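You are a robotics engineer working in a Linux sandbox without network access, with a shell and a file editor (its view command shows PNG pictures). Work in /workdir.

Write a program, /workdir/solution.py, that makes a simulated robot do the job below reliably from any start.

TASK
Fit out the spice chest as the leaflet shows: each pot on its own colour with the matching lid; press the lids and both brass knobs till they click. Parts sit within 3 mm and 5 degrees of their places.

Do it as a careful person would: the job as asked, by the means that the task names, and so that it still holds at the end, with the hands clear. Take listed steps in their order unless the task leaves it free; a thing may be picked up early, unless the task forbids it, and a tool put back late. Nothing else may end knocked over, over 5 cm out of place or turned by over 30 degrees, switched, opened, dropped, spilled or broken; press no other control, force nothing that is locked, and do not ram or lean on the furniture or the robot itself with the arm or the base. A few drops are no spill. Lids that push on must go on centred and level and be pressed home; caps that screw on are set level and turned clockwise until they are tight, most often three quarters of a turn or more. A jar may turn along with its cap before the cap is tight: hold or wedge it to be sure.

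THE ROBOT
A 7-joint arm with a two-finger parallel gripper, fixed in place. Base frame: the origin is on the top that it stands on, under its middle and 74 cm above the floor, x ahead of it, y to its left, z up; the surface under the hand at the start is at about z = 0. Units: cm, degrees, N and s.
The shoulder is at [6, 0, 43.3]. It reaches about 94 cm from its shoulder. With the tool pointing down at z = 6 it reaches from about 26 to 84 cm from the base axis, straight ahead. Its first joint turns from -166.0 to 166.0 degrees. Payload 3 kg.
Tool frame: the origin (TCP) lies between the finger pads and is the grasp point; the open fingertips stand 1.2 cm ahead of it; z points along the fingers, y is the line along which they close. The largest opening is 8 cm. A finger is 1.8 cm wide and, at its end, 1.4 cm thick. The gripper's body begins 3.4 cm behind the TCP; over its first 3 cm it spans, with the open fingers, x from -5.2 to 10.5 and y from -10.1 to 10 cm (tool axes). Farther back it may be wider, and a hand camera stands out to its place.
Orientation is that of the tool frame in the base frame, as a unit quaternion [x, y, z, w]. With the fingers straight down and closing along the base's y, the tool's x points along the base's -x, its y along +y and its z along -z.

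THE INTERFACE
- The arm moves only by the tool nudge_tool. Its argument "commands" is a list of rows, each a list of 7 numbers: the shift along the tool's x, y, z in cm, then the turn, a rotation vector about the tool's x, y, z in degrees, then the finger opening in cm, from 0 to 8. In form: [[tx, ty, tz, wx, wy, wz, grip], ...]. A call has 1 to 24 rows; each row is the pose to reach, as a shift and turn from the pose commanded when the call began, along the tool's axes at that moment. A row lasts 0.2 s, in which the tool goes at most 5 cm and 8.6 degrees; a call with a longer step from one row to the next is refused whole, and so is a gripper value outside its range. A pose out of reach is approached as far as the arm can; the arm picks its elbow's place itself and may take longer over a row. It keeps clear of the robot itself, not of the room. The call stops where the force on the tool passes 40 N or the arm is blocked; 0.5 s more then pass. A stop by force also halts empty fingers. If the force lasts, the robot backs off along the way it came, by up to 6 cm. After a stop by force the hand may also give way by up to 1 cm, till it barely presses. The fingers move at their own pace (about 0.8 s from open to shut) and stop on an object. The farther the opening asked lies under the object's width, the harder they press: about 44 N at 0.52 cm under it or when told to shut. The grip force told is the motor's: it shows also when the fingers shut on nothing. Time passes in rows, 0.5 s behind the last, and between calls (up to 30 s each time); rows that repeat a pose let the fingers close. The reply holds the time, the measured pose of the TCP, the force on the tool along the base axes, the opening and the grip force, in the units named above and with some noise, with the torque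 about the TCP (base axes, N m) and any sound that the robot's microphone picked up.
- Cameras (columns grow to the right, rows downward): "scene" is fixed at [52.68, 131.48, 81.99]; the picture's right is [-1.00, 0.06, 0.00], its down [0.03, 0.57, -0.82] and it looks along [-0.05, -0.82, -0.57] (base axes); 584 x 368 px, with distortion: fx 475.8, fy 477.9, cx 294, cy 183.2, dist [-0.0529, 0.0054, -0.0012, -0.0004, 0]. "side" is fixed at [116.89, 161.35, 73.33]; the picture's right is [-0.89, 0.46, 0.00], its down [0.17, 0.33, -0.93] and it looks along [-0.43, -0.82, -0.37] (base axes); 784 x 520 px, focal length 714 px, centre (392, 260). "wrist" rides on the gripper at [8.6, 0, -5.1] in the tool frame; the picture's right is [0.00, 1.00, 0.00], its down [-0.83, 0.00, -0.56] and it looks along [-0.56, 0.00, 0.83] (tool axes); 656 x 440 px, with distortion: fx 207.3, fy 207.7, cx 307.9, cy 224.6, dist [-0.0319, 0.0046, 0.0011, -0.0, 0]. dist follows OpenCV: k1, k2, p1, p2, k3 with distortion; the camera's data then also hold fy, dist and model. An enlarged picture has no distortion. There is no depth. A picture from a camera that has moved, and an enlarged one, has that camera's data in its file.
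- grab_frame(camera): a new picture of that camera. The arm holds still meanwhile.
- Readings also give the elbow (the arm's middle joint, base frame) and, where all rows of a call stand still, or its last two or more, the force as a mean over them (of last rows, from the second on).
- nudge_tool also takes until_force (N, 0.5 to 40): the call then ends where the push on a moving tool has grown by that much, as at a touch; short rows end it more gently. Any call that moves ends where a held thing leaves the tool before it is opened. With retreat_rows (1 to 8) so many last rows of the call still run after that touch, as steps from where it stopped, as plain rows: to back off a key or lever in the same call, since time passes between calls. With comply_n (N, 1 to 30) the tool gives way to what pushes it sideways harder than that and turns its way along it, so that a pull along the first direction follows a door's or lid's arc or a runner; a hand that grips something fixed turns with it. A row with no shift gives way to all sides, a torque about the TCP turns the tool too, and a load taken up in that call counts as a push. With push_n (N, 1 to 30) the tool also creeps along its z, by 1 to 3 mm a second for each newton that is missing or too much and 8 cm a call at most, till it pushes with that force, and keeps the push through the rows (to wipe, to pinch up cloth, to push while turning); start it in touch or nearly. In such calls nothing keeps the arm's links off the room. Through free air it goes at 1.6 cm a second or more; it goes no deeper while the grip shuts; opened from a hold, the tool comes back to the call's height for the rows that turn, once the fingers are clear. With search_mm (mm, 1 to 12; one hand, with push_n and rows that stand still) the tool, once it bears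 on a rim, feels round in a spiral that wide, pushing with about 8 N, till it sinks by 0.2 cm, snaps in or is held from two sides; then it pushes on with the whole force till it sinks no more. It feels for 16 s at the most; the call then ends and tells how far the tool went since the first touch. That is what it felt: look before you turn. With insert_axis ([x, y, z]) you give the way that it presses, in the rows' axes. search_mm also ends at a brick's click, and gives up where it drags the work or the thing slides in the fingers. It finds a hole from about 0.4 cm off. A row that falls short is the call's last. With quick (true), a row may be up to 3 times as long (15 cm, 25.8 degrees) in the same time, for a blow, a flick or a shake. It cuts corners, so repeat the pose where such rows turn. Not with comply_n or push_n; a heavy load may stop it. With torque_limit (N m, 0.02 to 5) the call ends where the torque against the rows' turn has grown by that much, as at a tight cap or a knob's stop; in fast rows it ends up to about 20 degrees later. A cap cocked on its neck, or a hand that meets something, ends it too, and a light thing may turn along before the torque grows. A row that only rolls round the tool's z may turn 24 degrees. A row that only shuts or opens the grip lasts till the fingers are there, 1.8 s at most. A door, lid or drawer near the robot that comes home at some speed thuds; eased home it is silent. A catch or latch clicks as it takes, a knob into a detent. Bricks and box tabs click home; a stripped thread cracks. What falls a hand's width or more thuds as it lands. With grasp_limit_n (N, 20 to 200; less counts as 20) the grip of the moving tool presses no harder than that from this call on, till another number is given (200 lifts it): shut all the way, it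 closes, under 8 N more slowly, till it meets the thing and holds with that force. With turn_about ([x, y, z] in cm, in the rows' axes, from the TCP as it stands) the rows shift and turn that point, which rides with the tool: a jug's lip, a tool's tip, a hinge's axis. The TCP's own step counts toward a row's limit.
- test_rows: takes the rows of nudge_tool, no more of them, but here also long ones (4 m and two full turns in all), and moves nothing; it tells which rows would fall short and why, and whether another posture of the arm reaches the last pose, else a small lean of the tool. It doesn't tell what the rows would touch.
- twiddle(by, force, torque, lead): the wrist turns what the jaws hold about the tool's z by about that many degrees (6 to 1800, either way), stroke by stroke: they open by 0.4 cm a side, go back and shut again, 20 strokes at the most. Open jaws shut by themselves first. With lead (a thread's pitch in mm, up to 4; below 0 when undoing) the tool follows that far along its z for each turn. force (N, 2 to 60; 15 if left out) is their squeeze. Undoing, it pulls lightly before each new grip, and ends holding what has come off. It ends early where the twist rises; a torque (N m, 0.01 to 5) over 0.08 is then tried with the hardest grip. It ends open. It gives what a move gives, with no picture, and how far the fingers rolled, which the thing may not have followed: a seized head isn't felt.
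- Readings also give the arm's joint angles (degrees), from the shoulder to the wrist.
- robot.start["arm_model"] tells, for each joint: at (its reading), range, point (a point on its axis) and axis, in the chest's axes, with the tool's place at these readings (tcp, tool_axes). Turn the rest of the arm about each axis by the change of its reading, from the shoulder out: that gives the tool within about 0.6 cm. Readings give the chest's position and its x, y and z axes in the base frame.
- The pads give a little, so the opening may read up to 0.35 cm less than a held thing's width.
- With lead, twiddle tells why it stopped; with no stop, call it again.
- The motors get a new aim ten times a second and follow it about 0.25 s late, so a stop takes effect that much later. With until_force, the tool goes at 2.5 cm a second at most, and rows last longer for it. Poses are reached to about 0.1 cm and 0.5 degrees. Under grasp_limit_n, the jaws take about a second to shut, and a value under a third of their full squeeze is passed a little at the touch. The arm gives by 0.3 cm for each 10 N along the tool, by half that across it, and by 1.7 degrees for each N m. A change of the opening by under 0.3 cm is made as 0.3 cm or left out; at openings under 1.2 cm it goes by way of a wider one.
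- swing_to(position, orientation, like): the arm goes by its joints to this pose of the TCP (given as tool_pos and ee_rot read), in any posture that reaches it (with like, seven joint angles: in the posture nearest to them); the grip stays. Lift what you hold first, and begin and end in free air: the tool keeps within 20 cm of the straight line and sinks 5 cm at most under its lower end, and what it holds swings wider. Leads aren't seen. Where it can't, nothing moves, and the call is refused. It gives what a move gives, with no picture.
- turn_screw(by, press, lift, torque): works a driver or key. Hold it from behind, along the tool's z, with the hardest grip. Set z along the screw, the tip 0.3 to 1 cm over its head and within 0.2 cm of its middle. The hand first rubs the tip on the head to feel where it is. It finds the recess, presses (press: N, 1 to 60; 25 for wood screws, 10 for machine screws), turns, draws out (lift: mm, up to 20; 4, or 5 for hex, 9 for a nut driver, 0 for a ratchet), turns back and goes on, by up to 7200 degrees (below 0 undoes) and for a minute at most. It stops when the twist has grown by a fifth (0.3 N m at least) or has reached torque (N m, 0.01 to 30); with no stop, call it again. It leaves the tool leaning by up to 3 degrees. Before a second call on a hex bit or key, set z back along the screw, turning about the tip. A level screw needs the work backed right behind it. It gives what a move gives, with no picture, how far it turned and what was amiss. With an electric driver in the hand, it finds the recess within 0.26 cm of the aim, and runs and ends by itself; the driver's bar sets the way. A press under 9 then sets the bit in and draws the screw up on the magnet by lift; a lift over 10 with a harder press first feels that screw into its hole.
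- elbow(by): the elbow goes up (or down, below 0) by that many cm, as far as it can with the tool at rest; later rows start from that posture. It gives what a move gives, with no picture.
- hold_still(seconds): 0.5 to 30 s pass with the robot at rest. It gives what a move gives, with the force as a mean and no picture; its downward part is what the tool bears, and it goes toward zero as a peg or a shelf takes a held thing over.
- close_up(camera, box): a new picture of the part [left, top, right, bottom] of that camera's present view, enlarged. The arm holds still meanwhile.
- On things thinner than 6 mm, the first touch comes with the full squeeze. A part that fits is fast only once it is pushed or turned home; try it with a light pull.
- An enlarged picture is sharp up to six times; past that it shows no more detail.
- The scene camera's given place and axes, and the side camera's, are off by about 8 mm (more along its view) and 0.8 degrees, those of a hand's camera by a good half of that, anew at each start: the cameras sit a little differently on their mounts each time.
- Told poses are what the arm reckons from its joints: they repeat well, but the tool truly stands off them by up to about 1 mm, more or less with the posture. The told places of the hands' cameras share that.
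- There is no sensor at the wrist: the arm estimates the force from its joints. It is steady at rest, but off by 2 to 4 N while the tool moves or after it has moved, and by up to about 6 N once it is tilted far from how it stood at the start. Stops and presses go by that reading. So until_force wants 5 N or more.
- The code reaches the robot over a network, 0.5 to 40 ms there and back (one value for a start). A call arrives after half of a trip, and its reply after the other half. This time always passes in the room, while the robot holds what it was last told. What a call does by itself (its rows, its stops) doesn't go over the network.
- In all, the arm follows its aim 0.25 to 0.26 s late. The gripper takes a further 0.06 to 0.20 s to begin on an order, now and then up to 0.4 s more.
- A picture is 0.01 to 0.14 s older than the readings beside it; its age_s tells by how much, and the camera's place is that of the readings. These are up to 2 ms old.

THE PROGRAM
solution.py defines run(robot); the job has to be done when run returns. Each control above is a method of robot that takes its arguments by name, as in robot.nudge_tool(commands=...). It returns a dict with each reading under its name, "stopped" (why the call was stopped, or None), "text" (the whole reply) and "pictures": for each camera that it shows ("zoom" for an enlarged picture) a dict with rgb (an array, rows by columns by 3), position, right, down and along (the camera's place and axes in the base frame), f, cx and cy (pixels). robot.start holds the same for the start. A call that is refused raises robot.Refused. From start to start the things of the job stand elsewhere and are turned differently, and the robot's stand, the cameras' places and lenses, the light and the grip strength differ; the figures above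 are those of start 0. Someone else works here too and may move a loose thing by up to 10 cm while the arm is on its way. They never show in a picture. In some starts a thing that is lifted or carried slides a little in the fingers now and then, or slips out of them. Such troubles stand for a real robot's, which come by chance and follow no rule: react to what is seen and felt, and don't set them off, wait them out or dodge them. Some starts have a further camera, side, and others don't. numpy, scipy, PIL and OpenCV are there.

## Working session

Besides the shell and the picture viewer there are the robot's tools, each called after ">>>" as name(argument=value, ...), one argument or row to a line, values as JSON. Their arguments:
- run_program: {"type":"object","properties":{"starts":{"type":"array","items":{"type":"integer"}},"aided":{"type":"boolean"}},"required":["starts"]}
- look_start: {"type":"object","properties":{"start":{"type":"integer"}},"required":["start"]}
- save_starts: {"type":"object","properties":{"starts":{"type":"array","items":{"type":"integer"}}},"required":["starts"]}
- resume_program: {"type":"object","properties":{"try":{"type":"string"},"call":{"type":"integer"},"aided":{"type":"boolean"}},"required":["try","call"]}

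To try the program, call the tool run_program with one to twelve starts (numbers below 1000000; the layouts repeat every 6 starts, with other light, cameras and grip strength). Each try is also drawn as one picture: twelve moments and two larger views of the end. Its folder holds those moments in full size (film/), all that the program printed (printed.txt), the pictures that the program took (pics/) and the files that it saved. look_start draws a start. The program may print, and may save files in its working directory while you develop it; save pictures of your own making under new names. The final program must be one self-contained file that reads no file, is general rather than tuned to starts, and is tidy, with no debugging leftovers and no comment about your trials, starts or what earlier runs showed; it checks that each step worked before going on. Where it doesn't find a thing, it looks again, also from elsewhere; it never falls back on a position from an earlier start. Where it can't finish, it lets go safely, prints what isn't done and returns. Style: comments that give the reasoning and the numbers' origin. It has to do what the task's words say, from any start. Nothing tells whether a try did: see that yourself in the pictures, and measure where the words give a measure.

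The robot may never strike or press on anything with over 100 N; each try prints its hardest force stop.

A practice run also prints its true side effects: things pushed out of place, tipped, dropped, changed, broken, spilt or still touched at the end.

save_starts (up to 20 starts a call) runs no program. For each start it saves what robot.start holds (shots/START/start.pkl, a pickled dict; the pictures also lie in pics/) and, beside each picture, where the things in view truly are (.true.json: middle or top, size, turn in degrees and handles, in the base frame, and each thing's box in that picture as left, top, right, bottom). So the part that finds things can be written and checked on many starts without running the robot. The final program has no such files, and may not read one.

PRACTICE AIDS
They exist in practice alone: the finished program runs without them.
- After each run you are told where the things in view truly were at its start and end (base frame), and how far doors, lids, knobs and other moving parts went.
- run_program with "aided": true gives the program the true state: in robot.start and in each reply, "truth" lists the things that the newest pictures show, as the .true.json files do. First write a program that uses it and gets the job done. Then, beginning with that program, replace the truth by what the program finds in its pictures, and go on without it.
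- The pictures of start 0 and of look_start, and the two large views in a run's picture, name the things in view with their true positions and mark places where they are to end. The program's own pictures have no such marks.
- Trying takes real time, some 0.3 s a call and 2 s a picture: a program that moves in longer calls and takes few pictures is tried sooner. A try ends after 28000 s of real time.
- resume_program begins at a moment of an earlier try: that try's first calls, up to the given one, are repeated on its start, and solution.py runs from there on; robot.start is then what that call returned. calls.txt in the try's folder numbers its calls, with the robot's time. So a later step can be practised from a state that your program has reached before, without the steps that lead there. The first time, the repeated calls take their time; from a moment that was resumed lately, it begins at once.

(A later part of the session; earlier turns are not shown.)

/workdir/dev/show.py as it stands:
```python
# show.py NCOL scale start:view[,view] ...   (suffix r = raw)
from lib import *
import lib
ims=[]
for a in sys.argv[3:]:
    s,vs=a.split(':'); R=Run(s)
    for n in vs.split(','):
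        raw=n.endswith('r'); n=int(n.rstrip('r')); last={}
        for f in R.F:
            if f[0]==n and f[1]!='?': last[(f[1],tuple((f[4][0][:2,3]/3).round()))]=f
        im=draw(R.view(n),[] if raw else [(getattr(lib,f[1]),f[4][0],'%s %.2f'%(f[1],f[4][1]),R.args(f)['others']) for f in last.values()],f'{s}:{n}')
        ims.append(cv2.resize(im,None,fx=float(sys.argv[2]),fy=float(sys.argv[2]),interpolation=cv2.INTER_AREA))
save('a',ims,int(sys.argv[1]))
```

>>> run_program(
  starts=[0,2,3,5,7,10,11,12,13,15,16,17],
)

```text
start 0: the program ran to its end; ended at 400 s after 366 calls; force stops 0; side effects: none; picture: runs/017_start0/film.png
truly, at the start (base frame, cm): teak chest base middle [50.6, 21.3, 3.0], turned -138.0 degrees; long divider middle [49.4, -14.1, 2.1], turned -144.0 degrees; short divider middle [44.7, -7.6, 2.1], turned -144.0 degrees; short divider middle [47.0, -10.8, 2.1], turned -144.0 degrees; brown spice pot middle [83.3, 31.0, 2.5], turned -164.0 degrees; red spice pot middle [76.9, 23.7, 2.5], turned -171.0 degrees; yellow spice pot middle [59.3, 40.9, 2.5], turned -132.0 degrees; green spice pot middle [68.7, 30.7, 2.5], turned -132.0 degrees; black spice pot middle [67.2, 43.1, 2.5], turned -133.0 degrees; chest cover middle [63.6, 7.5, 3.9], turned -134.0 degrees; white spice pot middle [57.6, 54.1, 2.5], turned -165.0 degrees; red pot lid middle [21.1, 0.2, 1.1], turned -111.0 degrees; brown pot lid middle [29.5, 23.9, 1.1], turned -163.0 degrees; white pot lid middle [30.0, -2.4, 1.1], turned -136.0 degrees; green pot lid middle [26.7, 6.8, 1.1], turned -140.0 degrees; black pot lid middle [37.3, 5.7, 1.1], turned -169.0 degrees
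truly, at the end (base frame, cm): teak chest base middle [50.6, 21.3, 3.0], turned -138.0 degrees; long divider middle [50.6, 21.3, 3.6], turned -138.0 degrees; short divider middle [53.0, 23.5, 3.6], turned -48.0 degrees; short divider middle [48.1, 19.1, 3.6], turned -48.0 degrees; brown spice pot middle [48.0, 14.5, 4.5], turned 28.0 degrees; red spice pot middle [57.6, 23.3, 4.5], turned 171.0 degrees; yellow spice pot middle [52.8, 18.9, 4.5], turned -165.0 degrees; green spice pot middle [48.4, 23.8, 4.5], turned -104.0 degrees; black spice pot middle [43.4, 19.4, 4.5], turned -90.0 degrees; chest cover middle [63.6, 7.5, 3.9], turned -134.0 degrees; white spice pot middle [59.0, 46.1, 2.4], turned -167.0 degrees; red pot lid middle [21.1, 0.2, 1.1], turned -111.0 degrees; brown pot lid middle [29.5, 23.9, 1.1], turned -163.0 degrees; white pot lid middle [30.0, -2.4, 1.1], turned -136.0 degrees; green pot lid middle [26.7, 6.8, 1.1], turned -140.0 degrees; black pot lid middle [37.3, 5.7, 1.1], turned -169.0 degrees
TROUBLE white pot it slipped out of the fingers
TROUBLE white pot it slipped out of the fingers
TROUBLE white pot the white pot isn't to be seen
<run_path>.Trouble: no

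start 2: the program ran to its end; ended at 837 s after 615 calls; force stops 0; side effects: none; picture: runs/017_start2/film.png
truly, at the start (base frame, cm): teak chest base middle [49.7, 20.6, 3.0], turned -141.0 degrees; long divider middle [42.4, -12.4, 2.1], turned -148.0 degrees; short divider middle [38.2, -5.6, 2.1], turned -148.0 degrees; short divider middle [40.3, -9.0, 2.1], turned -148.0 degrees; brown spice pot middle [79.6, 41.7, 2.5], turned -165.0 degrees; red spice pot middle [76.7, 25.5, 2.5], turned -120.0 degrees; yellow spice pot middle [60.1, 39.8, 2.5], turned -133.0 degrees; green spice pot middle [64.1, 33.3, 2.5], turned -148.0 degrees; black spice pot middle [53.0, 47.9, 2.5], turned -105.0 degrees; chest cover middle [64.9, 7.9, 3.9], turned -137.0 degrees; white spice pot middle [61.2, 54.8, 2.5], turned -130.0 degrees; red pot lid middle [19.4, 0.3, 1.1], turned -148.0 degrees; brown pot lid middle [31.9, 26.0, 1.1], turned -164.0 degrees; white pot lid middle [33.4, -0.2, 1.1], turned -124.0 degrees; green pot lid middle [20.1, 11.2, 1.1], turned -170.0 degrees; black pot lid middle [36.9, 6.3, 1.1], turned -131.0 degrees
truly, at the end (base frame, cm): teak chest base middle [49.7, 20.6, 3.0], turned -141.0 degrees; long divider middle [49.7, 20.6, 3.6], turned -141.0 degrees; short divider middle [52.3, 22.6, 3.6], turned -51.0 degrees; short divider middle [47.2, 18.5, 3.6], turned -51.0 degrees; brown spice pot middle [46.7, 13.8, 4.5], turned 10.0 degrees; red spice pot middle [56.9, 22.2, 4.5], turned -141.0 degrees; yellow spice pot middle [51.8, 18.2, 4.5], turned 176.0 degrees; green spice pot middle [47.5, 23.1, 4.5], turned -138.0 degrees; black spice pot middle [42.6, 18.9, 4.5], turned -66.0 degrees; chest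 cover middle [49.7, 20.5, 8.1], turned -141.0 degrees; white spice pot middle [52.7, 27.2, 4.5], turned -136.0 degrees; red pot lid middle [56.9, 22.2, 7.5], turned -124.0 degrees; brown pot lid middle [46.7, 13.8, 7.5], turned -80.0 degrees; white pot lid middle [52.7, 27.2, 7.5], turned -85.0 degrees; green pot lid middle [47.5, 23.1, 7.5], turned -161.0 degrees; black pot lid middle [42.6, 18.9, 7.5], turned -124.0 degrees

start 3: the program ran to its end; ended at 10 s after 6 calls; force stops 0; side effects: none; picture: runs/017_start3/film.png
truly, at the start (base frame, cm): teak chest base middle [48.1, 20.8, 3.0], turned -139.0 degrees; long divider middle [41.9, -13.7, 2.1], turned -136.0 degrees; short divider middle [36.3, -7.9, 2.1], turned -136.0 degrees; short divider middle [39.1, -10.8, 2.1], turned -136.0 degrees; brown spice pot middle [82.6, 31.8, 2.5], turned -140.0 degrees; red spice pot middle [70.9, 38.0, 2.5], turned -140.0 degrees; yellow spice pot middle [47.2, 38.0, 2.5], turned -134.0 degrees; green spice pot middle [61.4, 37.5, 2.5], turned -125.0 degrees; black spice pot middle [56.8, 49.2, 2.5], turned -113.0 degrees; chest cover middle [65.3, 7.7, 3.9], turned -133.0 degrees; white spice pot middle [72.2, 54.4, 2.5], turned -159.0 degrees; red pot lid middle [20.4, -1.9, 1.1], turned -111.0 degrees; brown pot lid middle [30.8, 11.2, 1.1], turned -125.0 degrees; white pot lid middle [33.6, 0.0, 1.1], turned -136.0 degrees; green pot lid middle [27.2, 21.6, 1.1], turned -156.0 degrees; black pot lid middle [38.7, 4.4, 1.1], turned -135.0 degrees
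truly, at the end (base frame, cm): teak chest base middle [48.1, 20.8, 3.0], turned -139.0 degrees; long divider middle [41.9, -13.7, 2.1], turned -136.0 degrees; short divider middle [36.3, -7.9, 2.1], turned -136.0 degrees; short divider middle [39.1, -10.8, 2.1], turned -136.0 degrees; brown spice pot middle [82.6, 31.8, 2.5], turned -140.0 degrees; red spice pot middle [70.9, 38.0, 2.5], turned -140.0 degrees; yellow spice pot middle [47.2, 38.0, 2.5], turned -134.0 degrees; green spice pot middle [61.4, 37.5, 2.5], turned -125.0 degrees; black spice pot middle [56.8, 49.2, 2.5], turned -113.0 degrees; chest cover middle [65.3, 7.7, 3.9], turned -133.0 degrees; white spice pot middle [72.2, 54.4, 2.5], turned -159.0 degrees; red pot lid middle [20.4, -1.9, 1.1], turned -111.0 degrees; brown pot lid middle [30.8, 11.2, 1.1], turned -125.0 degrees; white pot lid middle [33.6, 0.0, 1.1], turned -136.0 degrees; green pot lid middle [27.2, 21.6, 1.1], turned -156.0 degrees; black pot lid middle [38.7, 4.4, 1.1], turned -135.0 degrees
<run_path>.Trouble: the base isn't where it was

start 5: the program ran to its end; ended at 805 s after 613 calls; force stops 0; side effects: none; picture: runs/017_start5/film.png
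truly, at the start (base frame, cm): teak chest base middle [50.2, -18.6, 3.0], turned 172.0 degrees; long divider middle [21.8, -40.3, 2.1], turned -176.0 degrees; short divider middle [21.2, -32.4, 2.1], turned -176.0 degrees; short divider middle [21.5, -36.3, 2.1], turned -176.0 degrees; brown spice pot middle [82.3, -26.1, 2.5], turned 176.0 degrees; red spice pot middle [76.1, -35.4, 2.5], turned -160.0 degrees; yellow spice pot middle [69.5, -8.9, 2.5], turned -171.0 degrees; green spice pot middle [72.5, -24.1, 2.5], turned 179.0 degrees; black spice pot middle [78.5, -11.7, 2.5], turned -160.0 degrees; chest cover middle [54.4, -38.8, 3.9], turned 171.0 degrees; white spice pot middle [86.9, -5.5, 2.5], turned -176.0 degrees; red pot lid middle [23.1, -7.7, 1.1], turned -169.0 degrees; brown pot lid middle [38.4, -3.2, 1.1], turned -143.0 degrees; white pot lid middle [22.6, -25.3, 1.1], turned -164.0 degrees; green pot lid middle [22.9, -15.9, 1.1], turned 164.0 degrees; black pot lid middle [29.8, -22.9, 1.1], turned 180.0 degrees
truly, at the end (base frame, cm): teak chest base middle [50.2, -18.6, 3.0], turned 172.0 degrees; long divider middle [50.2, -18.6, 3.6], turned 172.0 degrees; short divider middle [47.0, -18.2, 3.6], turned -98.0 degrees; short divider middle [53.4, -19.1, 3.6], turned -98.0 degrees; brown spice pot middle [43.3, -21.0, 4.5], turned 19.0 degrees; red spice pot middle [56.2, -22.8, 4.5], turned 179.0 degrees; yellow spice pot middle [49.9, -21.8, 4.5], turned 152.0 degrees; green spice pot middle [50.7, -15.3, 4.5], turned -157.0 degrees; black spice pot middle [44.1, -14.5, 4.5], turned -108.0 degrees; chest cover middle [50.2, -18.7, 8.1], turned 172.0 degrees; white spice pot middle [57.1, -16.3, 4.5], turned 72.0 degrees; red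 pot lid middle [56.2, -22.8, 7.5], turned -162.0 degrees; brown pot lid middle [43.3, -21.0, 7.5], turned -150.0 degrees; white pot lid middle [57.1, -16.3, 7.5], turned -111.0 degrees; green pot lid middle [50.7, -15.3, 7.5], turned -157.0 degrees; black pot lid middle [44.1, -14.5, 7.5], turned 173.0 degrees

start 7: the program ran to its end; ended at 996 s after 694 calls; force stops 1, the hardest at 40 N; side effects: none; picture: runs/017_start7/film.png
truly, at the start (base frame, cm): teak chest base middle [40.4, -20.5, 3.0], turned -179.0 degrees; long divider middle [21.1, -41.3, 2.1], turned -178.0 degrees; short divider middle [20.7, -33.3, 2.1], turned -178.0 degrees; short divider middle [20.9, -37.3, 2.1], turned -178.0 degrees; brown spice pot middle [78.9, -31.6, 2.5], turned -164.0 degrees; red spice pot middle [69.9, -31.3, 2.5], turned -166.0 degrees; yellow spice pot middle [56.0, -3.0, 2.5], turned -161.0 degrees; green spice pot middle [60.8, -16.1, 2.5], turned 178.0 degrees; black spice pot middle [68.7, -9.9, 2.5], turned -179.0 degrees; chest cover middle [50.7, -38.2, 3.9], turned 180.0 degrees; white spice pot middle [79.6, -15.2, 2.5], turned 153.0 degrees; red pot lid middle [17.1, -6.3, 1.1], turned -171.0 degrees; brown pot lid middle [28.5, -5.9, 1.1], turned 174.0 degrees; white pot lid middle [10.6, -27.4, 1.1], turned -167.0 degrees; green pot lid middle [17.7, -14.6, 1.1], turned -143.0 degrees; black pot lid middle [20.8, -23.9, 1.1], turned -174.0 degrees
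truly, at the end (base frame, cm): teak chest base middle [40.4, -20.5, 3.0], turned -179.0 degrees; long divider middle [40.4, -20.5, 3.6], turned -179.0 degrees; short divider middle [43.7, -20.4, 3.6], turned -89.0 degrees; short divider middle [37.2, -20.6, 3.6], turned 91.0 degrees; brown spice pot middle [34.1, -23.8, 4.5], turned 18.0 degrees; red spice pot middle [47.2, -23.7, 4.5], turned 178.0 degrees; yellow spice pot middle [40.5, -23.7, 4.5], turned 154.0 degrees; green spice pot middle [40.3, -17.1, 4.5], turned -166.0 degrees; black spice pot middle [33.9, -17.3, 4.5], turned 130.0 degrees; chest cover middle [40.5, -20.5, 8.1], turned -179.0 degrees; white spice pot middle [46.9, -17.1, 4.5], turned 169.0 degrees; red pot lid middle [47.2, -23.7, 7.5], turned 176.0 degrees; brown pot lid middle [34.1, -23.8, 7.5], turned 160.0 degrees; white pot lid middle [46.9, -17.1, 7.5], turned -107.0 degrees; green pot lid middle [40.3, -17.1, 7.5], turned -112.0 degrees; black pot lid middle [33.9, -17.3, 7.5], turned 172.0 degrees
TROUBLE black pot it slipped out of the fingers
TROUBLE yellow lid there is no clear way
TROUBLE first knob it slipped out of the fingers

start 10: the program ran to its end; ended at 778 s after 588 calls; force stops 0; side effects: sc knob0 is still touched; picture: runs/017_start10/film.png
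truly, at the start (base frame, cm): teak chest base middle [48.8, 20.3, 3.0], turned -135.0 degrees; long divider middle [42.1, -13.3, 2.1], turned -145.0 degrees; short divider middle [37.5, -6.7, 2.1], turned -145.0 degrees; short divider middle [39.8, -10.0, 2.1], turned -145.0 degrees; brown spice pot middle [77.8, 45.0, 2.5], turned -119.0 degrees; red spice pot middle [73.4, 36.2, 2.5], turned -104.0 degrees; yellow spice pot middle [53.2, 41.7, 2.5], turned -144.0 degrees; green spice pot middle [59.4, 37.9, 2.5], turned -135.0 degrees; black spice pot middle [67.0, 41.4, 2.5], turned -138.0 degrees; chest cover middle [63.3, 10.5, 3.9], turned -139.0 degrees; white spice pot middle [64.1, 50.7, 2.5], turned -134.0 degrees; red pot lid middle [18.6, 14.1, 1.1], turned -167.0 degrees; brown pot lid middle [35.6, 26.7, 1.1], turned -168.0 degrees; white pot lid middle [32.6, 0.2, 1.1], turned -131.0 degrees; green pot lid middle [24.9, 3.1, 1.1], turned -113.0 degrees; black pot lid middle [39.3, 4.2, 1.1], turned -132.0 degrees
truly, at the end (base frame, cm): teak chest base middle [48.8, 20.3, 3.0], turned -135.0 degrees; long divider middle [48.8, 20.3, 3.6], turned -135.0 degrees; short divider middle [51.1, 22.6, 3.6], turned -45.0 degrees; short divider middle [46.5, 18.0, 3.6], turned -45.0 degrees; brown spice pot middle [46.5, 13.5, 4.5], turned 61.0 degrees; red spice pot middle [55.7, 22.6, 4.5], turned -134.0 degrees; yellow spice pot middle [51.2, 17.9, 4.5], turned 156.0 degrees; green spice pot middle [46.6, 22.6, 4.5], turned -119.0 degrees; black spice pot middle [42.0, 18.0, 4.5], turned -79.0 degrees; chest cover middle [48.8, 20.3, 8.1], turned -135.0 degrees; white spice pot middle [51.2, 27.2, 4.5], turned -133.0 degrees; red pot lid middle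 [55.7, 22.6, 7.5], turned -166.0 degrees; brown pot lid middle [46.5, 13.5, 7.5], turned -79.0 degrees; white pot lid middle [51.2, 27.2, 7.5], turned -84.0 degrees; green pot lid middle [46.6, 22.6, 7.5], turned -83.0 degrees; black pot lid middle [42.0, 18.0, 7.5], turned -131.0 degrees
TROUBLE first knob it is out of reach
<run_path>.Trouble: it is out of reach

start 11: the program ran to its end; ended at 610 s after 540 calls; force stops 0; side effects: sc lid yellow is still touched; picture: runs/017_start11/film.png
truly, at the start (base frame, cm): teak chest base middle [50.2, -18.6, 3.0], turned 172.0 degrees; long divider middle [21.8, -40.3, 2.1], turned -176.0 degrees; short divider middle [21.2, -32.4, 2.1], turned -176.0 degrees; short divider middle [21.5, -36.3, 2.1], turned -176.0 degrees; brown spice pot middle [82.3, -26.1, 2.5], turned 176.0 degrees; red spice pot middle [76.1, -35.4, 2.5], turned -160.0 degrees; yellow spice pot middle [69.5, -8.9, 2.5], turned -171.0 degrees; green spice pot middle [72.5, -24.1, 2.5], turned 179.0 degrees; black spice pot middle [78.5, -11.7, 2.5], turned -160.0 degrees; chest cover middle [54.4, -38.8, 3.9], turned 171.0 degrees; white spice pot middle [86.9, -5.5, 2.5], turned -176.0 degrees; red pot lid middle [23.1, -7.7, 1.1], turned -169.0 degrees; brown pot lid middle [38.4, -3.2, 1.1], turned -143.0 degrees; white pot lid middle [22.6, -25.3, 1.1], turned -164.0 degrees; green pot lid middle [22.9, -15.9, 1.1], turned 164.0 degrees; black pot lid middle [29.8, -22.9, 1.1], turned 180.0 degrees
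truly, at the end (base frame, cm): teak chest base middle [50.2, -18.6, 3.0], turned 172.0 degrees; long divider middle [50.2, -18.6, 3.6], turned 172.0 degrees; short divider middle [46.9, -18.1, 3.6], turned -98.0 degrees; short divider middle [53.4, -19.1, 3.6], turned -98.0 degrees; brown spice pot middle [43.3, -20.9, 4.5], turned 19.0 degrees; red spice pot middle [56.3, -22.1, 4.5], turned 178.0 degrees; yellow spice pot middle [50.0, -21.3, 4.5], turned 149.0 degrees; green spice pot middle [50.7, -15.3, 4.5], turned -159.0 degrees; black spice pot middle [44.2, -14.4, 4.5], turned -108.0 degrees; chest cover middle [54.4, -38.8, 3.9], turned 171.0 degrees; white spice pot middle [57.1, -16.2, 4.5], turned 56.0 degrees; red pot lid middle [23.1, -7.7, 1.1], turned -169.0 degrees; brown pot lid middle [43.3, -20.9, 7.5], turned -150.0 degrees; white pot lid middle [22.6, -25.3, 1.1], turned -164.0 degrees; green pot lid middle [22.9, -15.9, 1.1], turned 164.0 degrees; black pot lid middle [29.8, -22.9, 1.1], turned 180.0 degrees
TROUBLE yellow lid it won't go in
<run_path>.Trouble: it won't go in

start 12: the program ran to its end; ended at 457 s after 415 calls; force stops 0; side effects: sc pot black is still touched; picture: runs/017_start12/film.png
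truly, at the start (base frame, cm): teak chest base middle [50.6, 21.3, 3.0], turned -138.0 degrees; long divider middle [49.3, -14.1, 2.1], turned -144.0 degrees; short divider middle [44.7, -7.6, 2.1], turned -144.0 degrees; short divider middle [47.0, -10.9, 2.1], turned -144.0 degrees; brown spice pot middle [83.3, 31.0, 2.5], turned -164.0 degrees; red spice pot middle [76.9, 23.7, 2.5], turned -171.0 degrees; yellow spice pot middle [59.3, 40.9, 2.5], turned -132.0 degrees; green spice pot middle [68.7, 30.7, 2.5], turned -132.0 degrees; black spice pot middle [67.2, 43.1, 2.5], turned -133.0 degrees; chest cover middle [63.6, 7.5, 3.9], turned -134.0 degrees; white spice pot middle [57.6, 54.1, 2.5], turned -165.0 degrees; red pot lid middle [21.1, 0.1, 1.1], turned -111.0 degrees; brown pot lid middle [29.5, 23.9, 1.1], turned -163.0 degrees; white pot lid middle [30.0, -2.5, 1.1], turned -136.0 degrees; green pot lid middle [26.7, 6.8, 1.1], turned -140.0 degrees; black pot lid middle [37.3, 5.7, 1.1], turned -169.0 degrees
truly, at the end (base frame, cm): teak chest base middle [50.6, 21.3, 3.0], turned -138.0 degrees; long divider middle [50.6, 21.3, 3.6], turned -138.0 degrees; short divider middle [53.0, 23.5, 3.6], turned -48.0 degrees; short divider middle [47.8, 19.5, 5.3], turned -48.0 degrees; brown spice pot middle [48.0, 14.6, 4.5], turned 29.0 degrees; red spice pot middle [57.6, 23.3, 4.5], turned 171.0 degrees; yellow spice pot middle [52.8, 18.9, 4.5], turned -165.0 degrees; green spice pot middle [68.7, 30.7, 2.5], turned -132.0 degrees; black spice pot middle [43.5, 19.3, 8.4], turned -91.0 degrees; chest cover middle [63.6, 7.5, 3.9], turned -134.0 degrees; white spice pot middle [57.6, 54.1, 2.5], turned -165.0 degrees; red pot lid middle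 [21.1, 0.1, 1.1], turned -111.0 degrees; brown pot lid middle [29.5, 23.9, 1.1], turned -163.0 degrees; white pot lid middle [30.0, -2.5, 1.1], turned -136.0 degrees; green pot lid middle [26.7, 6.8, 1.1], turned -140.0 degrees; black pot lid middle [37.3, 5.7, 1.1], turned -169.0 degrees
TROUBLE black pot it won't go in
<run_path>.Trouble: it won't go in

start 13: the program ran to its end; ended at 912 s after 680 calls; force stops 0; side effects: none; picture: runs/017_start13/film.png
truly, at the start (base frame, cm): teak chest base middle [40.4, -20.5, 3.0], turned -179.0 degrees; long divider middle [21.1, -41.3, 2.1], turned -178.0 degrees; short divider middle [20.7, -33.3, 2.1], turned -178.0 degrees; short divider middle [20.9, -37.3, 2.1], turned -178.0 degrees; brown spice pot middle [78.9, -31.6, 2.5], turned -164.0 degrees; red spice pot middle [69.9, -31.3, 2.5], turned -166.0 degrees; yellow spice pot middle [56.0, -3.0, 2.5], turned -161.0 degrees; green spice pot middle [60.8, -16.1, 2.5], turned 178.0 degrees; black spice pot middle [68.7, -9.9, 2.5], turned -179.0 degrees; chest cover middle [50.7, -38.2, 3.9], turned 180.0 degrees; white spice pot middle [79.6, -15.2, 2.5], turned 153.0 degrees; red pot lid middle [17.1, -6.3, 1.1], turned -171.0 degrees; brown pot lid middle [28.5, -5.9, 1.1], turned 174.0 degrees; white pot lid middle [10.6, -27.4, 1.1], turned -167.0 degrees; green pot lid middle [17.7, -14.6, 1.1], turned -143.0 degrees; black pot lid middle [20.8, -23.9, 1.1], turned -174.0 degrees
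truly, at the end (base frame, cm): teak chest base middle [40.4, -20.5, 3.0], turned -179.0 degrees; long divider middle [40.4, -20.5, 3.6], turned 1.0 degrees; short divider middle [43.7, -20.4, 3.6], turned -89.0 degrees; short divider middle [37.2, -20.6, 3.6], turned 91.0 degrees; brown spice pot middle [34.1, -23.9, 4.5], turned 3.0 degrees; red spice pot middle [47.2, -23.6, 4.5], turned -180.0 degrees; yellow spice pot middle [40.6, -23.8, 4.5], turned 155.0 degrees; green spice pot middle [40.5, -17.2, 4.5], turned -166.0 degrees; black spice pot middle [34.0, -17.4, 4.5], turned 124.0 degrees; chest cover middle [40.5, -20.5, 8.1], turned -179.0 degrees; white spice pot middle [46.9, -17.1, 4.5], turned 169.0 degrees; red pot lid middle [47.2, -23.6, 7.5], turned 176.0 degrees; brown pot lid middle [34.1, -23.9, 7.5], turned 161.0 degrees; white pot lid middle [46.9, -17.1, 7.5], turned -107.0 degrees; green pot lid middle [40.5, -17.2, 7.5], turned -112.0 degrees; black pot lid middle [34.0, -17.4, 7.5], turned 172.0 degrees

start 15: the program ran to its end; ended at 262 s after 343 calls; force stops 0; side effects: sc long is still touched; picture: runs/017_start15/film.png
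truly, at the start (base frame, cm): teak chest base middle [48.2, 20.8, 3.0], turned -139.0 degrees; long divider middle [41.9, -13.7, 2.1], turned -136.0 degrees; short divider middle [36.3, -8.0, 2.1], turned -136.0 degrees; short divider middle [39.1, -10.8, 2.1], turned -136.0 degrees; brown spice pot middle [82.6, 31.7, 2.5], turned -140.0 degrees; red spice pot middle [70.9, 38.0, 2.5], turned -140.0 degrees; yellow spice pot middle [47.2, 37.9, 2.5], turned -134.0 degrees; green spice pot middle [61.4, 37.4, 2.5], turned -125.0 degrees; black spice pot middle [56.8, 49.2, 2.5], turned -113.0 degrees; chest cover middle [65.3, 7.7, 3.9], turned -133.0 degrees; white spice pot middle [72.2, 54.3, 2.5], turned -159.0 degrees; red pot lid middle [20.4, -2.0, 1.1], turned -111.0 degrees; brown pot lid middle [30.8, 11.2, 1.1], turned -125.0 degrees; white pot lid middle [33.6, 0.0, 1.1], turned -136.0 degrees; green pot lid middle [27.2, 21.6, 1.1], turned -156.0 degrees; black pot lid middle [38.7, 4.4, 1.1], turned -135.0 degrees
truly, at the end (base frame, cm): teak chest base middle [48.2, 20.8, 3.0], turned -139.0 degrees; long divider middle [47.7, 20.7, 5.8], turned -141.0 degrees; short divider middle [36.1, -7.5, 2.1], turned -137.0 degrees; short divider middle [38.7, -10.3, 2.1], turned -137.0 degrees; brown spice pot middle [82.6, 31.7, 2.5], turned -140.0 degrees; red spice pot middle [70.9, 38.0, 2.5], turned -140.0 degrees; yellow spice pot middle [47.2, 37.9, 2.5], turned -134.0 degrees; green spice pot middle [61.4, 37.4, 2.5], turned -125.0 degrees; black spice pot middle [56.8, 49.2, 2.5], turned -113.0 degrees; chest cover middle [65.3, 7.7, 3.9], turned -133.0 degrees; white spice pot middle [72.2, 54.3, 2.5], turned -159.0 degrees; red pot lid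 middle [20.4, -2.0, 1.1], turned -111.0 degrees; brown pot lid middle [30.8, 11.2, 1.1], turned -125.0 degrees; white pot lid middle [33.6, 0.0, 1.1], turned -136.0 degrees; green pot lid middle [27.2, 21.6, 1.1], turned -156.0 degrees; black pot lid middle [38.7, 4.4, 1.1], turned -135.0 degrees
TROUBLE long divider it won't go in
<run_path>.Trouble: it won't go in

start 16: the program ran to its end; ended at 326 s after 299 calls; force stops 0; side effects: none; picture: runs/017_start16/film.png
truly, at the start (base frame, cm): teak chest base middle [48.8, 20.3, 3.0], turned -135.0 degrees; long divider middle [42.1, -13.3, 2.1], turned -145.0 degrees; short divider middle [37.5, -6.7, 2.1], turned -145.0 degrees; short divider middle [39.8, -10.0, 2.1], turned -145.0 degrees; brown spice pot middle [77.8, 45.1, 2.5], turned -119.0 degrees; red spice pot middle [73.4, 36.3, 2.5], turned -104.0 degrees; yellow spice pot middle [53.1, 41.7, 2.5], turned -144.0 degrees; green spice pot middle [59.4, 38.0, 2.5], turned -135.0 degrees; black spice pot middle [67.0, 41.4, 2.5], turned -138.0 degrees; chest cover middle [63.3, 10.5, 3.9], turned -139.0 degrees; white spice pot middle [64.1, 50.7, 2.5], turned -133.0 degrees; red pot lid middle [18.6, 14.1, 1.1], turned -167.0 degrees; brown pot lid middle [35.6, 26.8, 1.1], turned -168.0 degrees; white pot lid middle [32.6, 0.2, 1.1], turned -130.0 degrees; green pot lid middle [24.9, 3.2, 1.1], turned -113.0 degrees; black pot lid middle [39.3, 4.2, 1.1], turned -132.0 degrees
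truly, at the end (base frame, cm): teak chest base middle [48.8, 20.3, 3.0], turned -135.0 degrees; long divider middle [48.8, 20.3, 3.6], turned -135.0 degrees; short divider middle [51.0, 22.6, 3.6], turned -45.0 degrees; short divider middle [46.4, 18.0, 3.6], turned -45.0 degrees; brown spice pot middle [46.5, 13.4, 4.5], turned 61.0 degrees; red spice pot middle [79.6, 33.8, 2.4], turned -111.0 degrees; yellow spice pot middle [51.1, 18.1, 4.5], turned 156.0 degrees; green spice pot middle [59.4, 38.0, 2.5], turned -135.0 degrees; black spice pot middle [67.0, 41.4, 2.5], turned -138.0 degrees; chest cover middle [63.3, 10.5, 3.9], turned -139.0 degrees; white spice pot middle [64.1, 50.7, 2.5], turned -133.0 degrees; red pot lid middle [18.6, 14.1, 1.1], turned -167.0 degrees; brown pot lid middle [35.6, 26.8, 1.1], turned -168.0 degrees; white pot lid middle [32.6, 0.2, 1.1], turned -130.0 degrees; green pot lid middle [24.9, 3.2, 1.1], turned -113.0 degrees; black pot lid middle [39.3, 4.2, 1.1], turned -132.0 degrees
TROUBLE red pot it slipped out of the fingers
TROUBLE red pot the red pot isn't to be seen
TROUBLE red pot the red pot isn't to be seen
<run_path>.Trouble: no

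start 17: the program ran to its end; ended at 321 s after 412 calls; force stops 0; side effects: sc short1 is still touched; picture: runs/017_start17/film.png
truly, at the start (base frame, cm): teak chest base middle [50.2, -18.6, 3.0], turned 172.0 degrees; long divider middle [21.8, -40.3, 2.1], turned -176.0 degrees; short divider middle [21.2, -32.4, 2.1], turned -176.0 degrees; short divider middle [21.5, -36.3, 2.1], turned -176.0 degrees; brown spice pot middle [82.3, -26.1, 2.5], turned 176.0 degrees; red spice pot middle [76.1, -35.4, 2.5], turned -160.0 degrees; yellow spice pot middle [69.5, -8.9, 2.5], turned -171.0 degrees; green spice pot middle [72.5, -24.1, 2.5], turned 179.0 degrees; black spice pot middle [78.5, -11.7, 2.5], turned -160.0 degrees; chest cover middle [54.4, -38.8, 3.9], turned 171.0 degrees; white spice pot middle [86.9, -5.5, 2.5], turned -176.0 degrees; red pot lid middle [23.1, -7.7, 1.1], turned -169.0 degrees; brown pot lid middle [38.4, -3.2, 1.1], turned -143.0 degrees; white pot lid middle [22.6, -25.3, 1.1], turned -164.0 degrees; green pot lid middle [22.9, -15.9, 1.1], turned 164.0 degrees; black pot lid middle [29.8, -22.9, 1.1], turned 180.0 degrees
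truly, at the end (base frame, cm): teak chest base middle [50.0, -18.6, 3.0], turned 172.0 degrees; long divider middle [50.0, -18.6, 3.6], turned 172.0 degrees; short divider middle [53.2, -19.0, 3.6], turned -98.0 degrees; short divider middle [46.8, -18.0, 6.3], turned -98.0 degrees; brown spice pot middle [82.3, -26.1, 2.5], turned 176.0 degrees; red spice pot middle [76.1, -35.4, 2.5], turned -160.0 degrees; yellow spice pot middle [69.5, -8.9, 2.5], turned -171.0 degrees; green spice pot middle [72.5, -24.1, 2.5], turned 179.0 degrees; black spice pot middle [78.5, -11.7, 2.5], turned -160.0 degrees; chest cover middle [54.4, -38.8, 3.9], turned 171.0 degrees; white spice pot middle [86.9, -5.5, 2.5], turned -176.0 degrees; red pot lid middle [23.1, -7.7, 1.1], turned -169.0 degrees; brown pot lid middle [38.4, -3.2, 1.1], turned -143.0 degrees; white pot lid middle [22.6, -25.3, 1.1], turned -164.0 degrees; green pot lid middle [22.9, -15.9, 1.1], turned 164.0 degrees; black pot lid middle [29.8, -22.9, 1.1], turned 180.0 degrees
TROUBLE second short divider it won't go in
<run_path>.Trouble: it won't go in
```

```bash
cd /workdir; for s in 0 16; do echo "== $s"; ./lg $s | grep -B9 -A1 'TROUBLE.*slipped' | grep -v 'way\|fit v' | ./sh 170; done; ./lg 16 texts.txt | grep -i -v '^#\|^tool_pos\|^ee_rot\|^force\|^moment\|^opening\|^gripper_f\|^joint\|^elbow\|^chest\|^mean' | cut -c1-200 | sed 's/row [0-9]*/row N/' | sort | uniq -c
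```

```text
== 0
 #300 swing 0 (57.35 54.08 11.84 y90.1 l0.2) F [-0.5 -0.8 0.4] op 5.96 0.1 [ 45 60 2 71 -2 49 -42] 
 #303 test every row is in reach
 #304 nudge 15 u12 (57.37 54.01 4.82 y90.1 l0.1) F [0.1 0.3 -0.5] op 5.96 0.0 
 #306 nudge 1 (57.40 54.03 4.81 y90.1 l0.1) F [0.0 -0.1 -0.1] op 4.65 44.2 
 firm 0.79 0.92 loose 0.80 0.92 v158 
HOLD [ 0.05 0.12 -0.04 -0.08 -0.16 0.01] (57.28 53.99 0.05 y0.07 t0.1)
 #308 nudge 6 (57.46 54.08 10.38 y90.0 l-0.2) F [0.1 0.0 -0.1] op 0.09 0.1 row 4: the held thing left the tool; the com 
TROUBLE white pot it slipped out of the fingers (57.46 54.08 10.38 y90.0 l-0.2) 0.09
 #309 nudge 1 (57.50 54.11 10.36 y90.0 l-0.0) F [-1.6 -0.4 -0.8] op 4.0 0.2 
--
 #321 swing 0 (57.52 53.04 11.80 y89.8 l-0.2) F [-0.4 0.4 -0.9] op 6.0 0.1 [ 45 59 1 74 -1 47 -44] 
 #324 test every row is in reach
 #325 nudge 16 u12 (57.54 53.05 4.81 y89.8 l-0.2) F [0.9 -0.2 0.4] op 6.0 0.0 
 #327 nudge 1 (57.53 53.03 4.80 y89.8 l-0.2) F [0.8 -0.3 0.6] op 4.65 43.5 
 firm 0.81 0.91 loose 0.81 0.91 v168 
HOLD [ 0.06 0.1 -0.03 0.04 -0.02 0.01] (57.42 52.98 0.04 y-0.17 t0.2)
 #329 nudge 6 (57.57 53.02 11.67 y89.8 l0.1) F [0.3 0.3 -0.4] op 0.53 0.1 row 5: the held thing left the tool; the com 
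TROUBLE white pot it slipped out of the fingers (57.57 53.02 11.67 y89.8 l0.1) 0.53
 #330 nudge 1 (57.54 53.01 11.67 y89.9 l0.2) F [1.2 1.0 -0.6] op 4.0 0.1 
== 16
 #228 swing 0 (73.09 36.21 11.84 y75.0 l-0.0) F [-1.8 -1.3 -0.9] op 6.02 0.1 [ 27 64 2 64 -2 52 -46] 
 #231 test every row is in reach
 #232 nudge 16 u12 (73.21 36.14 4.82 y75.0 l-0.0) F [-2.0 -0.3 1.3] op 6.02 0.0 
 #234 nudge 1 (73.21 36.14 4.82 y75.0 l-0.0) F [-1.8 -0.3 1.4] op 4.77 36.8 
 firm 0.91 0.94 loose 0.93 0.94 v124 
HOLD [ 0.02 0.1 0.11 -0.01 -0.08 -0. ] (73.12 36.15 -0.09 y0.05 t0.2)
 #236 nudge 6 (73.21 36.13 11.83 y74.9 l-0.1) F [-1.5 -0.4 0.9] op 1.94 0.2 row 6: the held thing left the tool; the com 
TROUBLE red pot it slipped out of the fingers (73.21 36.13 11.83 y74.9 l-0.1) 1.94
 #237 nudge 1 (73.21 36.11 11.82 y74.9 l-0.1) F [-1.6 -0.5 0.8] op 4.02 0.0 
      3 stopped in row N: the force on the tool changed by as much as was asked; the commanded pose now lies on the row's line, as far along as the tool got
      1 stopped in row N: the held thing left the tool; the commanded pose is now the measured one
```

```bash
cd /workdir; ./lg 7 | grep -B8 -A1 'TROUBLE' | grep -v 'way\|fit v' | ./sh 170;  ./lg 7 | grep -B2 -A1 'passed\|40 N' | ./sh 170
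```

```text
 #251 test every row is in reach
 #252 nudge 15 u12 (68.58 -9.92 4.98 y14.7 l10.0) F [0.7 -0.5 0.8] op 5.97 0.1 
 #254 nudge 1 (68.58 -9.90 4.98 y14.9 l9.9) F [0.7 -0.9 0.9] op 4.65 20.3 
 firm 0.88 0.94 loose 0.89 0.94 v136 
HOLD [0.02 0.02 0.04 0.07 0.02 0.01] (68.50 -9.89 0.01 y-0.13 t0.1)
 #256 nudge 6 (68.50 -9.85 11.89 y14.9 l9.8) F [-1.0 -0.6 -0.5] op 1.29 0.0 row 6: the held thing left the tool; the com 
TROUBLE black pot it slipped out of the fingers (68.50 -9.85 11.89 y14.9 l9.8) 1.29
 #257 nudge 1 (68.51 -9.84 11.90 y14.9 l9.7) F [-0.2 -1.8 -0.9] op 3.99 0.1 
--
 #382 nudge 1 (2.74 -26.02 2.59 y-105.0 l27.8) F [0.0 -2.1 -0.1] op 1.5 21.4 
 firm 0.79 0.66 loose 0.79 0.65 v189 
HOLD [-0.04 -0.1 0.01 0.01 0.09 0.03] (2.66 -25.89 0.03 y0.02 t0.2)
 #384 nudge 6 (1.90 -29.22 9.15 y-105.0 l27.8) F [-0.4 -0.3 -1.2] op 1.5 21.1 
 firm 0.76 0.64 loose 0.77 0.64 v190 
HOLD [-0.06 -0.1 0. -0.01 0.05 0.01] (1.82 -29.12 6.59 y0.03 t0.2)
 #386 swing 0 (30.87 -32.24 13.16 y-51.0 l28.1) F [-0.2 0.0 -1.4] op 0.0 16.1 [-51 25 -1 133 0 49 -2] the held thing left the tool; the commanded {'heard': 'thud'}
 #387 nudge 1 (30.51 -32.45 13.14 y-51.4 l28.0) F [1.4 -0.9 1.0] op 3.99 0.1 
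--
 #583 test every row is in reach
 #584 nudge 16 u12 (-2.84 -21.65 2.21 y-119.9 l27.9) F [1.1 -1.1 0.7] op 3.15 0.1 
 #586 nudge 1 (-2.84 -21.65 2.23 y-119.9 l27.9) F [1.1 -1.0 0.8] op 1.71 21.5 
 firm 0.81 0.79 loose 0.84 0.79 v271 
HOLD [-0.05 -0.09 -0.05 0.03 -0. 0.01] (-2.88 -21.55 0.02 y0.09 t0.1)
 #588 nudge 6 (-3.89 -23.49 6.53 y-119.9 l27.7) F [0.4 -2.6 -0.4] op 0.0 16.3 row 5: the held thing left the tool; the com 
TROUBLE first knob it slipped out of the fingers (-3.89 -23.49 6.53 y-119.9 l27.7) 0.0
 #589 nudge 1 (-3.90 -23.51 6.53 y-119.9 l27.7) F [0.3 -2.7 -0.4] op 3.99 0.2 
LEDGE 3.2 -0.44
 #241 nudge 12 u9 (46.85 -23.60 7.29 y1.0 l0.0) F [0.5 -0.6 -0.2] op 4.77 20.6 
 #242 nudge 10 u9 (46.86 -23.66 6.79 y1.0 l-0.0) F [-0.6 -0.1 4.4] op 4.77 21.1 row 9: the force on the tool passed its limi 
 firm 0.83 0.74 loose 0.83 0.74 v131 
```

```bash
cd /workdir; for s in 0 2 5 7 10 11 12 13 16; do echo "== $s: $(./lg $s | grep -m1 '^CAL' | cut -c1-50)"; ./lg $s | awk '/^PLAN/{n=$2" "$3} /SLID/{a=$0; getline; print "  ",n,a,$0}' | tr -s ' ' | cut -c1-130 | head -7; done
```

```text
== 0: CAL [-0.13  0.01  0.18 -0.26 -0.08 -0.14] {'brown'
 brown pot firm 0.73 0.94 loose 0.87 0.94 v105 SLID HOLD [ 0.32 0.04 0.1 -0.2 -0.47 -0.08] (49.68 15.63 11.65 y-167.61 t0.3)
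== 2: CAL [-0.14  0.32  0.86  0.35 -0.26 -0.03] {'brown'
== 5: CAL [-0.32  0.16 -0.19  0.37  0.27 -0.26] {'white'
== 7: CAL [-0.15 -0.26 -0.06 -0.21 -0.53  0.28] {'brown'
 first knob firm 0.70 0.75 loose 0.81 0.75 v296 SLID HOLD [ 0.28 0.03 -0.09 0.76 -1.22 -0.11] (27.75 -20.71 5.51 y-73.86 t1.5)
 second knob firm 0.67 0.75 loose 0.86 0.79 v302 SLID HOLD [ 0.09 -0.12 -0.05 0.1 0.17 0.15] (-6.25 -27.17 0.06 y0.02 t0.2)
== 10: CAL [-0.36 -0.32  1.19 -0.22  0.14 -0.34] {'brown'
== 11: CAL [ 0.39 -0.53  0.2   0.07 -0.7   0.33] {'white'
 yellow lid firm 0.76 0.60 loose 0.87 0.60 v225 SLID HOLD [ 0.14 -0.04 -0.12 1.02 -0.28 0.56] (49.74 -21.91 7.09 y51.60 t0.9)
 yellow lid firm 0.74 0.61 loose 0.85 0.60 v237 SLID HOLD [-0.02 0.07 0.01 0.96 1.36 0.45] (49.59 -21.56 7.08 y51.54 t1.5)
== 12: CAL [-0.17  0.28  0.69 -0.04 -0.13  0.82] {'brown'
== 13: CAL [-0.4  -0.36 -0.31  0.03 -0.01  0.04] {'brown'
 first knob firm 0.73 0.73 loose 0.84 0.72 v284 SLID HOLD [ 0.12 0.05 -0.02 -0.11 1.6 0.04] (27.97 -20.68 5.56 y-58.37 t1.9)
 second knob firm 0.44 0.49 loose 0.91 0.50 v300 SLID HOLD [-0. 0.04 -0.18 0.2 0.45 0.08] (52.90 -20.15 5.72 y121.38 t0.6)
 second knob firm 0.80 0.58 loose 0.90 0.58 v304 SLID HOLD [-0.12 -0.01 0.06 -0.09 1.29 -0.02] (52.86 -20.18 6.22 y121.37 t1.3)
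== 16: CAL [-0.03  0.09 -0.34  0.18  0.16  0.06] {'brown'
 brown pot firm 0.48 0.93 loose 0.81 0.93 v104 SLID HOLD [ 0.21 0.05 0.21 0.11 -0.32 0.03] (48.97 14.93 11.21 y-179.87 t0.3)
```

```bash
cd /workdir; ./lg 11 | sed -n '/PLAN yellow pot/,/SEATED yellow/p' | grep -v 'way\|test' | ./sh 140
```

```text
PLAN yellow pot (69.69 -9.17 0.00 y0.00 t0.0) [1.01] (69.69 -9.17 4.80 y30.0 l-0.0)
 #230 nudge 1 (44.47 -21.49 13.89 y-22.9 l10.1) F [0.2 -0.8 -2.0] op 5.98 0.1 
 #231 swing 0 (69.72 -9.15 11.78 y29.9 l-0.0) F [0.7 -0.4 -1.7] op 5.98 0.0 [ -8 44 0 103 0 33 -38] 
 fit v129 locate POT (69.61 -9.14 0.00 y-0.03 t0.0) s0.73 v1.00 d [-0.08 0.03 0. 0. 0. -0.04]
 #235 nudge 15 u12 (69.67 -9.07 6.19 y29.9 l-0.1) F [0.9 -1.2 -1.0] op 5.98 0.1 row 15: touchpo 
 #236 nudge 3 (69.57 -9.14 13.16 y29.9 l0.1) F [1.0 -0.8 0.2] op 5.98 0.0 
NOTE retry reach yellow pot (69.61 -9.14 0.00 y-0.03 t0.0)
PLAN yellow pot (69.61 -9.14 0.00 y-0.03 t0.0) [1.01] (69.61 -9.14 4.80 y30.0 l0.0)
 #237 nudge 1 (69.57 -9.14 13.13 y29.9 l0.1) F [0.9 -0.8 0.1] op 5.98 0.0 
 #238 swing 0 (69.65 -9.11 11.83 y29.9 l0.1) F [1.3 -1.2 0.2] op 5.98 0.0 [ -9 44 1 103 -1 33 -38] 
 fit v130 review POT (69.67 -9.23 0.00 y-0.04 t0.0) s0.13 v1.00 d [ 0.06 -0.09 -0. -0. -0. -0. ]
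 fit v131 locate POT (69.54 -9.39 0.00 y-0.04 t0.0) s0.16 v1.00 d [-0.08 -0.25 0. 0. 0. -0. ]
 #241 nudge 7 (69.60 -9.10 31.04 y29.9 l-0.1) F [0.0 -1.5 -0.9] op 5.98 0.1 
 #242 swing 0 (50.02 -19.18 31.04 y-23.4 l21.8) F [1.4 0.6 -0.3] op 5.98 0.1 [-22 10 -1 122 0 70 0] 
 #244 swing 0 (76.32 -19.49 31.04 y-15.6 l12.3) F [-0.5 -0.6 0.5] op 5.98 0.0 [-16 51 1 57 -1 85 0] 
 fit v134 search POT (69.30 -14.23 0.00 y-0.00 t0.0) s0.86 v1.00 d [ 0.23 0.04 0. 0. -0. -0. ]
PLAN yellow pot (69.30 -14.23 0.00 y-0.00 t0.0) [1.08] (69.30 -14.23 4.80 y30.0 l-0.0)
 #247 nudge 1 (76.32 -19.49 31.03 y-15.7 l12.2) F [-0.4 -0.7 0.7] op 5.98 0.1 
 #248 swing 0 (69.33 -14.17 11.81 y30.3 l-0.0) F [0.2 0.5 0.2] op 5.98 0.1 [-12 45 0 102 0 33 -43] 
 fit v136 locate POT (69.25 -14.38 0.00 y-0.03 t0.0) s0.76 v1.00 d [-0.04 -0.15 0. 0. 0. -0.02]
 #252 nudge 15 u12 (69.29 -14.38 4.83 y30.1 l0.1) F [0.9 -0.9 0.0] op 5.98 0.0 
 fit v137 locate POT (69.23 -14.40 0.07 y-0.04 t0.1) s0.88 v1.00 d [-0.02 -0.03 0.07 0.08 -0.09 -0.01]
 #254 nudge 1 (69.29 -14.37 4.84 y30.1 l0.1) F [0.9 -1.0 0.0] op 4.72 20.1 
 firm 0.86 0.92 loose 0.87 0.92 v138 
HOLD [ 0.09 -0.07 -0. -0.04 -0.23 -0.01] (69.25 -14.47 0.04 y0.14 t0.1)
 #256 nudge 6 (69.23 -14.34 11.78 y30.1 l0.1) F [-0.1 -1.7 -0.2] op 4.72 20.1 
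 firm 0.87 0.92 loose 0.88 0.92 v139 
HOLD [ 0.07 -0.08 -0.03 -0.07 -0.27 -0. ] (69.22 -14.43 7.01 y0.13 t0.2)
 #258 swing 0 (49.88 -21.93 16.97 y-8.0 l0.3) F [1.0 -1.9 -2.0] op 4.72 20.1 [-26 20 0 138 0 22 -18] 
 firm 0.80 0.92 loose 0.80 0.92 v140 
HOLD [ 0.07 -0.07 0. -0.06 -0.17 -0. ] (49.79 -21.98 12.17 y-38.02 t0.2)
 fit v141 locate BASE (50.19 -18.73 0.00 y171.75 t0.0) s0.82 v0.59 d [ 0.04 -0.04 -0.01 -0. 0. -0.01]
 #261 nudge 1 (49.88 -21.91 16.98 y-7.9 l0.3) F [0.8 -1.8 -2.1] op 4.72 19.6 
 #262 nudge 5 (49.81 -21.92 10.78 y-8.0 l0.2) F [-0.1 -0.5 -1.0] op 4.72 19.3 
 #263 nudge 6 (49.79 -21.88 10.32 y-8.0 l0.3) F [0.0 -0.4 -0.5] op 4.72 20.0 
 firm 0.82 0.90 loose 0.84 0.91 v142 
HOLD [ 0.05 -0.04 -0.04 -0.07 -0.2 -0.01] (49.72 -21.91 5.56 y-38.02 t0.1)
MISS 0.035 [ 0.03 -0.02 -3.55 0.13 -0.08 -0. ]
 #265 nudge 11 u9 (49.79 -21.90 9.53 y-8.0 l0.3) F [-0.2 0.1 -1.2] op 4.72 20.1 
 firm 0.84 0.92 loose 0.85 0.92 v143 
HOLD [ 0.03 -0.03 -0.02 -0.09 -0.21 0. ] (49.75 -21.93 4.75 y-38.03 t0.1)
LEDGE 3.2 -0.45
 #267 nudge 12 u9 (49.81 -21.88 7.24 y-8.0 l0.3) F [0.5 -1.4 -1.3] op 4.72 19.9 
 #268 nudge 10 u9 (49.86 -21.92 6.79 y-8.0 l0.2) F [-0.5 -1.2 3.2] op 4.72 20.0 
 firm 0.89 0.67 loose 0.90 0.67 v144 
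HOLD [ 0.06 -0.03 -0.07 -0.01 -0.07 -0. ] (49.78 -21.94 2.06 y-38.02 t0.2)
LEFT 0.06
 #270 nudge 1 (49.87 -21.92 6.80 y-8.0 l0.2) F [0.3 -0.7 -1.2] op 6.02 0.0 
 #271 nudge 3 (49.76 -21.87 13.58 y-7.9 l0.2) F [0.4 -0.8 0.4] op 6.02 0.0 
 fit v145 locate POT (49.85 -21.55 2.05 y171.74 t1.1) s0.30 v0.91 d [-0.07 -0.41 0.04 -1.05 0.2 -0.01]
SEATED yellow pot [-0. -0. 0. 0. 0. 0.]
```

```bash
cd /workdir; ./lg 11 | sed -n '/PLAN red pot/,/SEATED red/p' | tail -11 | ./sh 140; for s in 0 2 5 7 10 11 12 13 16; do echo "$s: $(./lg $s | grep -B1 '^SEATED.*pot' | awk '/fit v/{printf "%s ",$10} /^SEATED/{gsub(/[][]/,"");printf "(%.2f) ",sqrt($4*$4+$5*$5)}')"; done; cd dev; python3 show.py 3 0.7 11:144,145,153,154
```

```text
HOLD [ 0.03 -0.05 -0.05 -0.25 0.15 -0. ] (56.13 -22.83 4.77 y-23.02 t0.2)
LEDGE 3.2 -0.44
 #299 nudge 12 u9 (56.15 -22.80 7.36 y-8.0 l-3.3) F [1.1 0.4 -1.6] op 4.76 20.5 
 #300 nudge 11 u9 (56.18 -22.80 6.84 y-8.0 l-3.3) F [-1.8 1.6 6.0] op 4.76 20.2 
 firm 0.79 0.69 loose 0.81 0.69 v157 
HOLD [ 0.02 -0.06 -0.05 -0.16 0.26 -0.01] (56.17 -22.87 2.04 y-23.02 t0.1)
LEFT 0.03
 #302 nudge 1 (56.18 -22.80 6.84 y-8.0 l-3.3) F [0.3 0.4 -0.1] op 6.05 0.1 
 #303 nudge 3 (55.72 -22.75 13.67 y-8.0 l-3.3) F [0.2 0.1 -1.2] op 6.05 0.1 
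 fit v158 locate POT (56.23 -22.22 2.06 y171.74 t0.2) s0.89 v0.88 d [ 0.03 -0.59 0.04 -0.15 -0.08 0. ]
SEATED red pot [ 0.03 -0.59 0.04 -0.15 -0.08 0. ]
0: s0.86 (0.03) s0.93 (0.06) s0.94 (0.04) s0.94 (0.10) s0.94 (0.04) 
2: s0.70 (0.49) s0.91 (0.10) s0.94 (0.01) s0.93 (0.07) s0.93 (0.09) s0.90 (0.03) 
5: s0.91 (0.09) s0.93 (0.01) s0.92 (0.06) s0.95 (0.05) s0.92 (0.05) s0.92 (0.04) 
7: s0.90 (0.05) s0.92 (0.04) s0.92 (0.08) s0.90 (0.04) s0.93 (0.05) s0.91 (0.04) 
10: s0.89 (0.03) s0.89 (0.09) s0.90 (0.10) s0.92 (0.09) s0.91 (0.03) s0.90 (0.14) 
11: s0.93 (0.01) s0.30 (0.00) s0.89 (0.59) s0.94 (0.05) s0.91 (0.05) s0.93 (0.07) 
12: s0.64 (0.12) s0.83 (0.02) s0.91 (0.05) 
13: s0.92 (0.03) s0.93 (0.03) s0.93 (0.02) s0.93 (0.09) s0.92 (0.02) s0.90 (0.07) 
16: s0.70 (0.56) s0.93 (0.06) 
```

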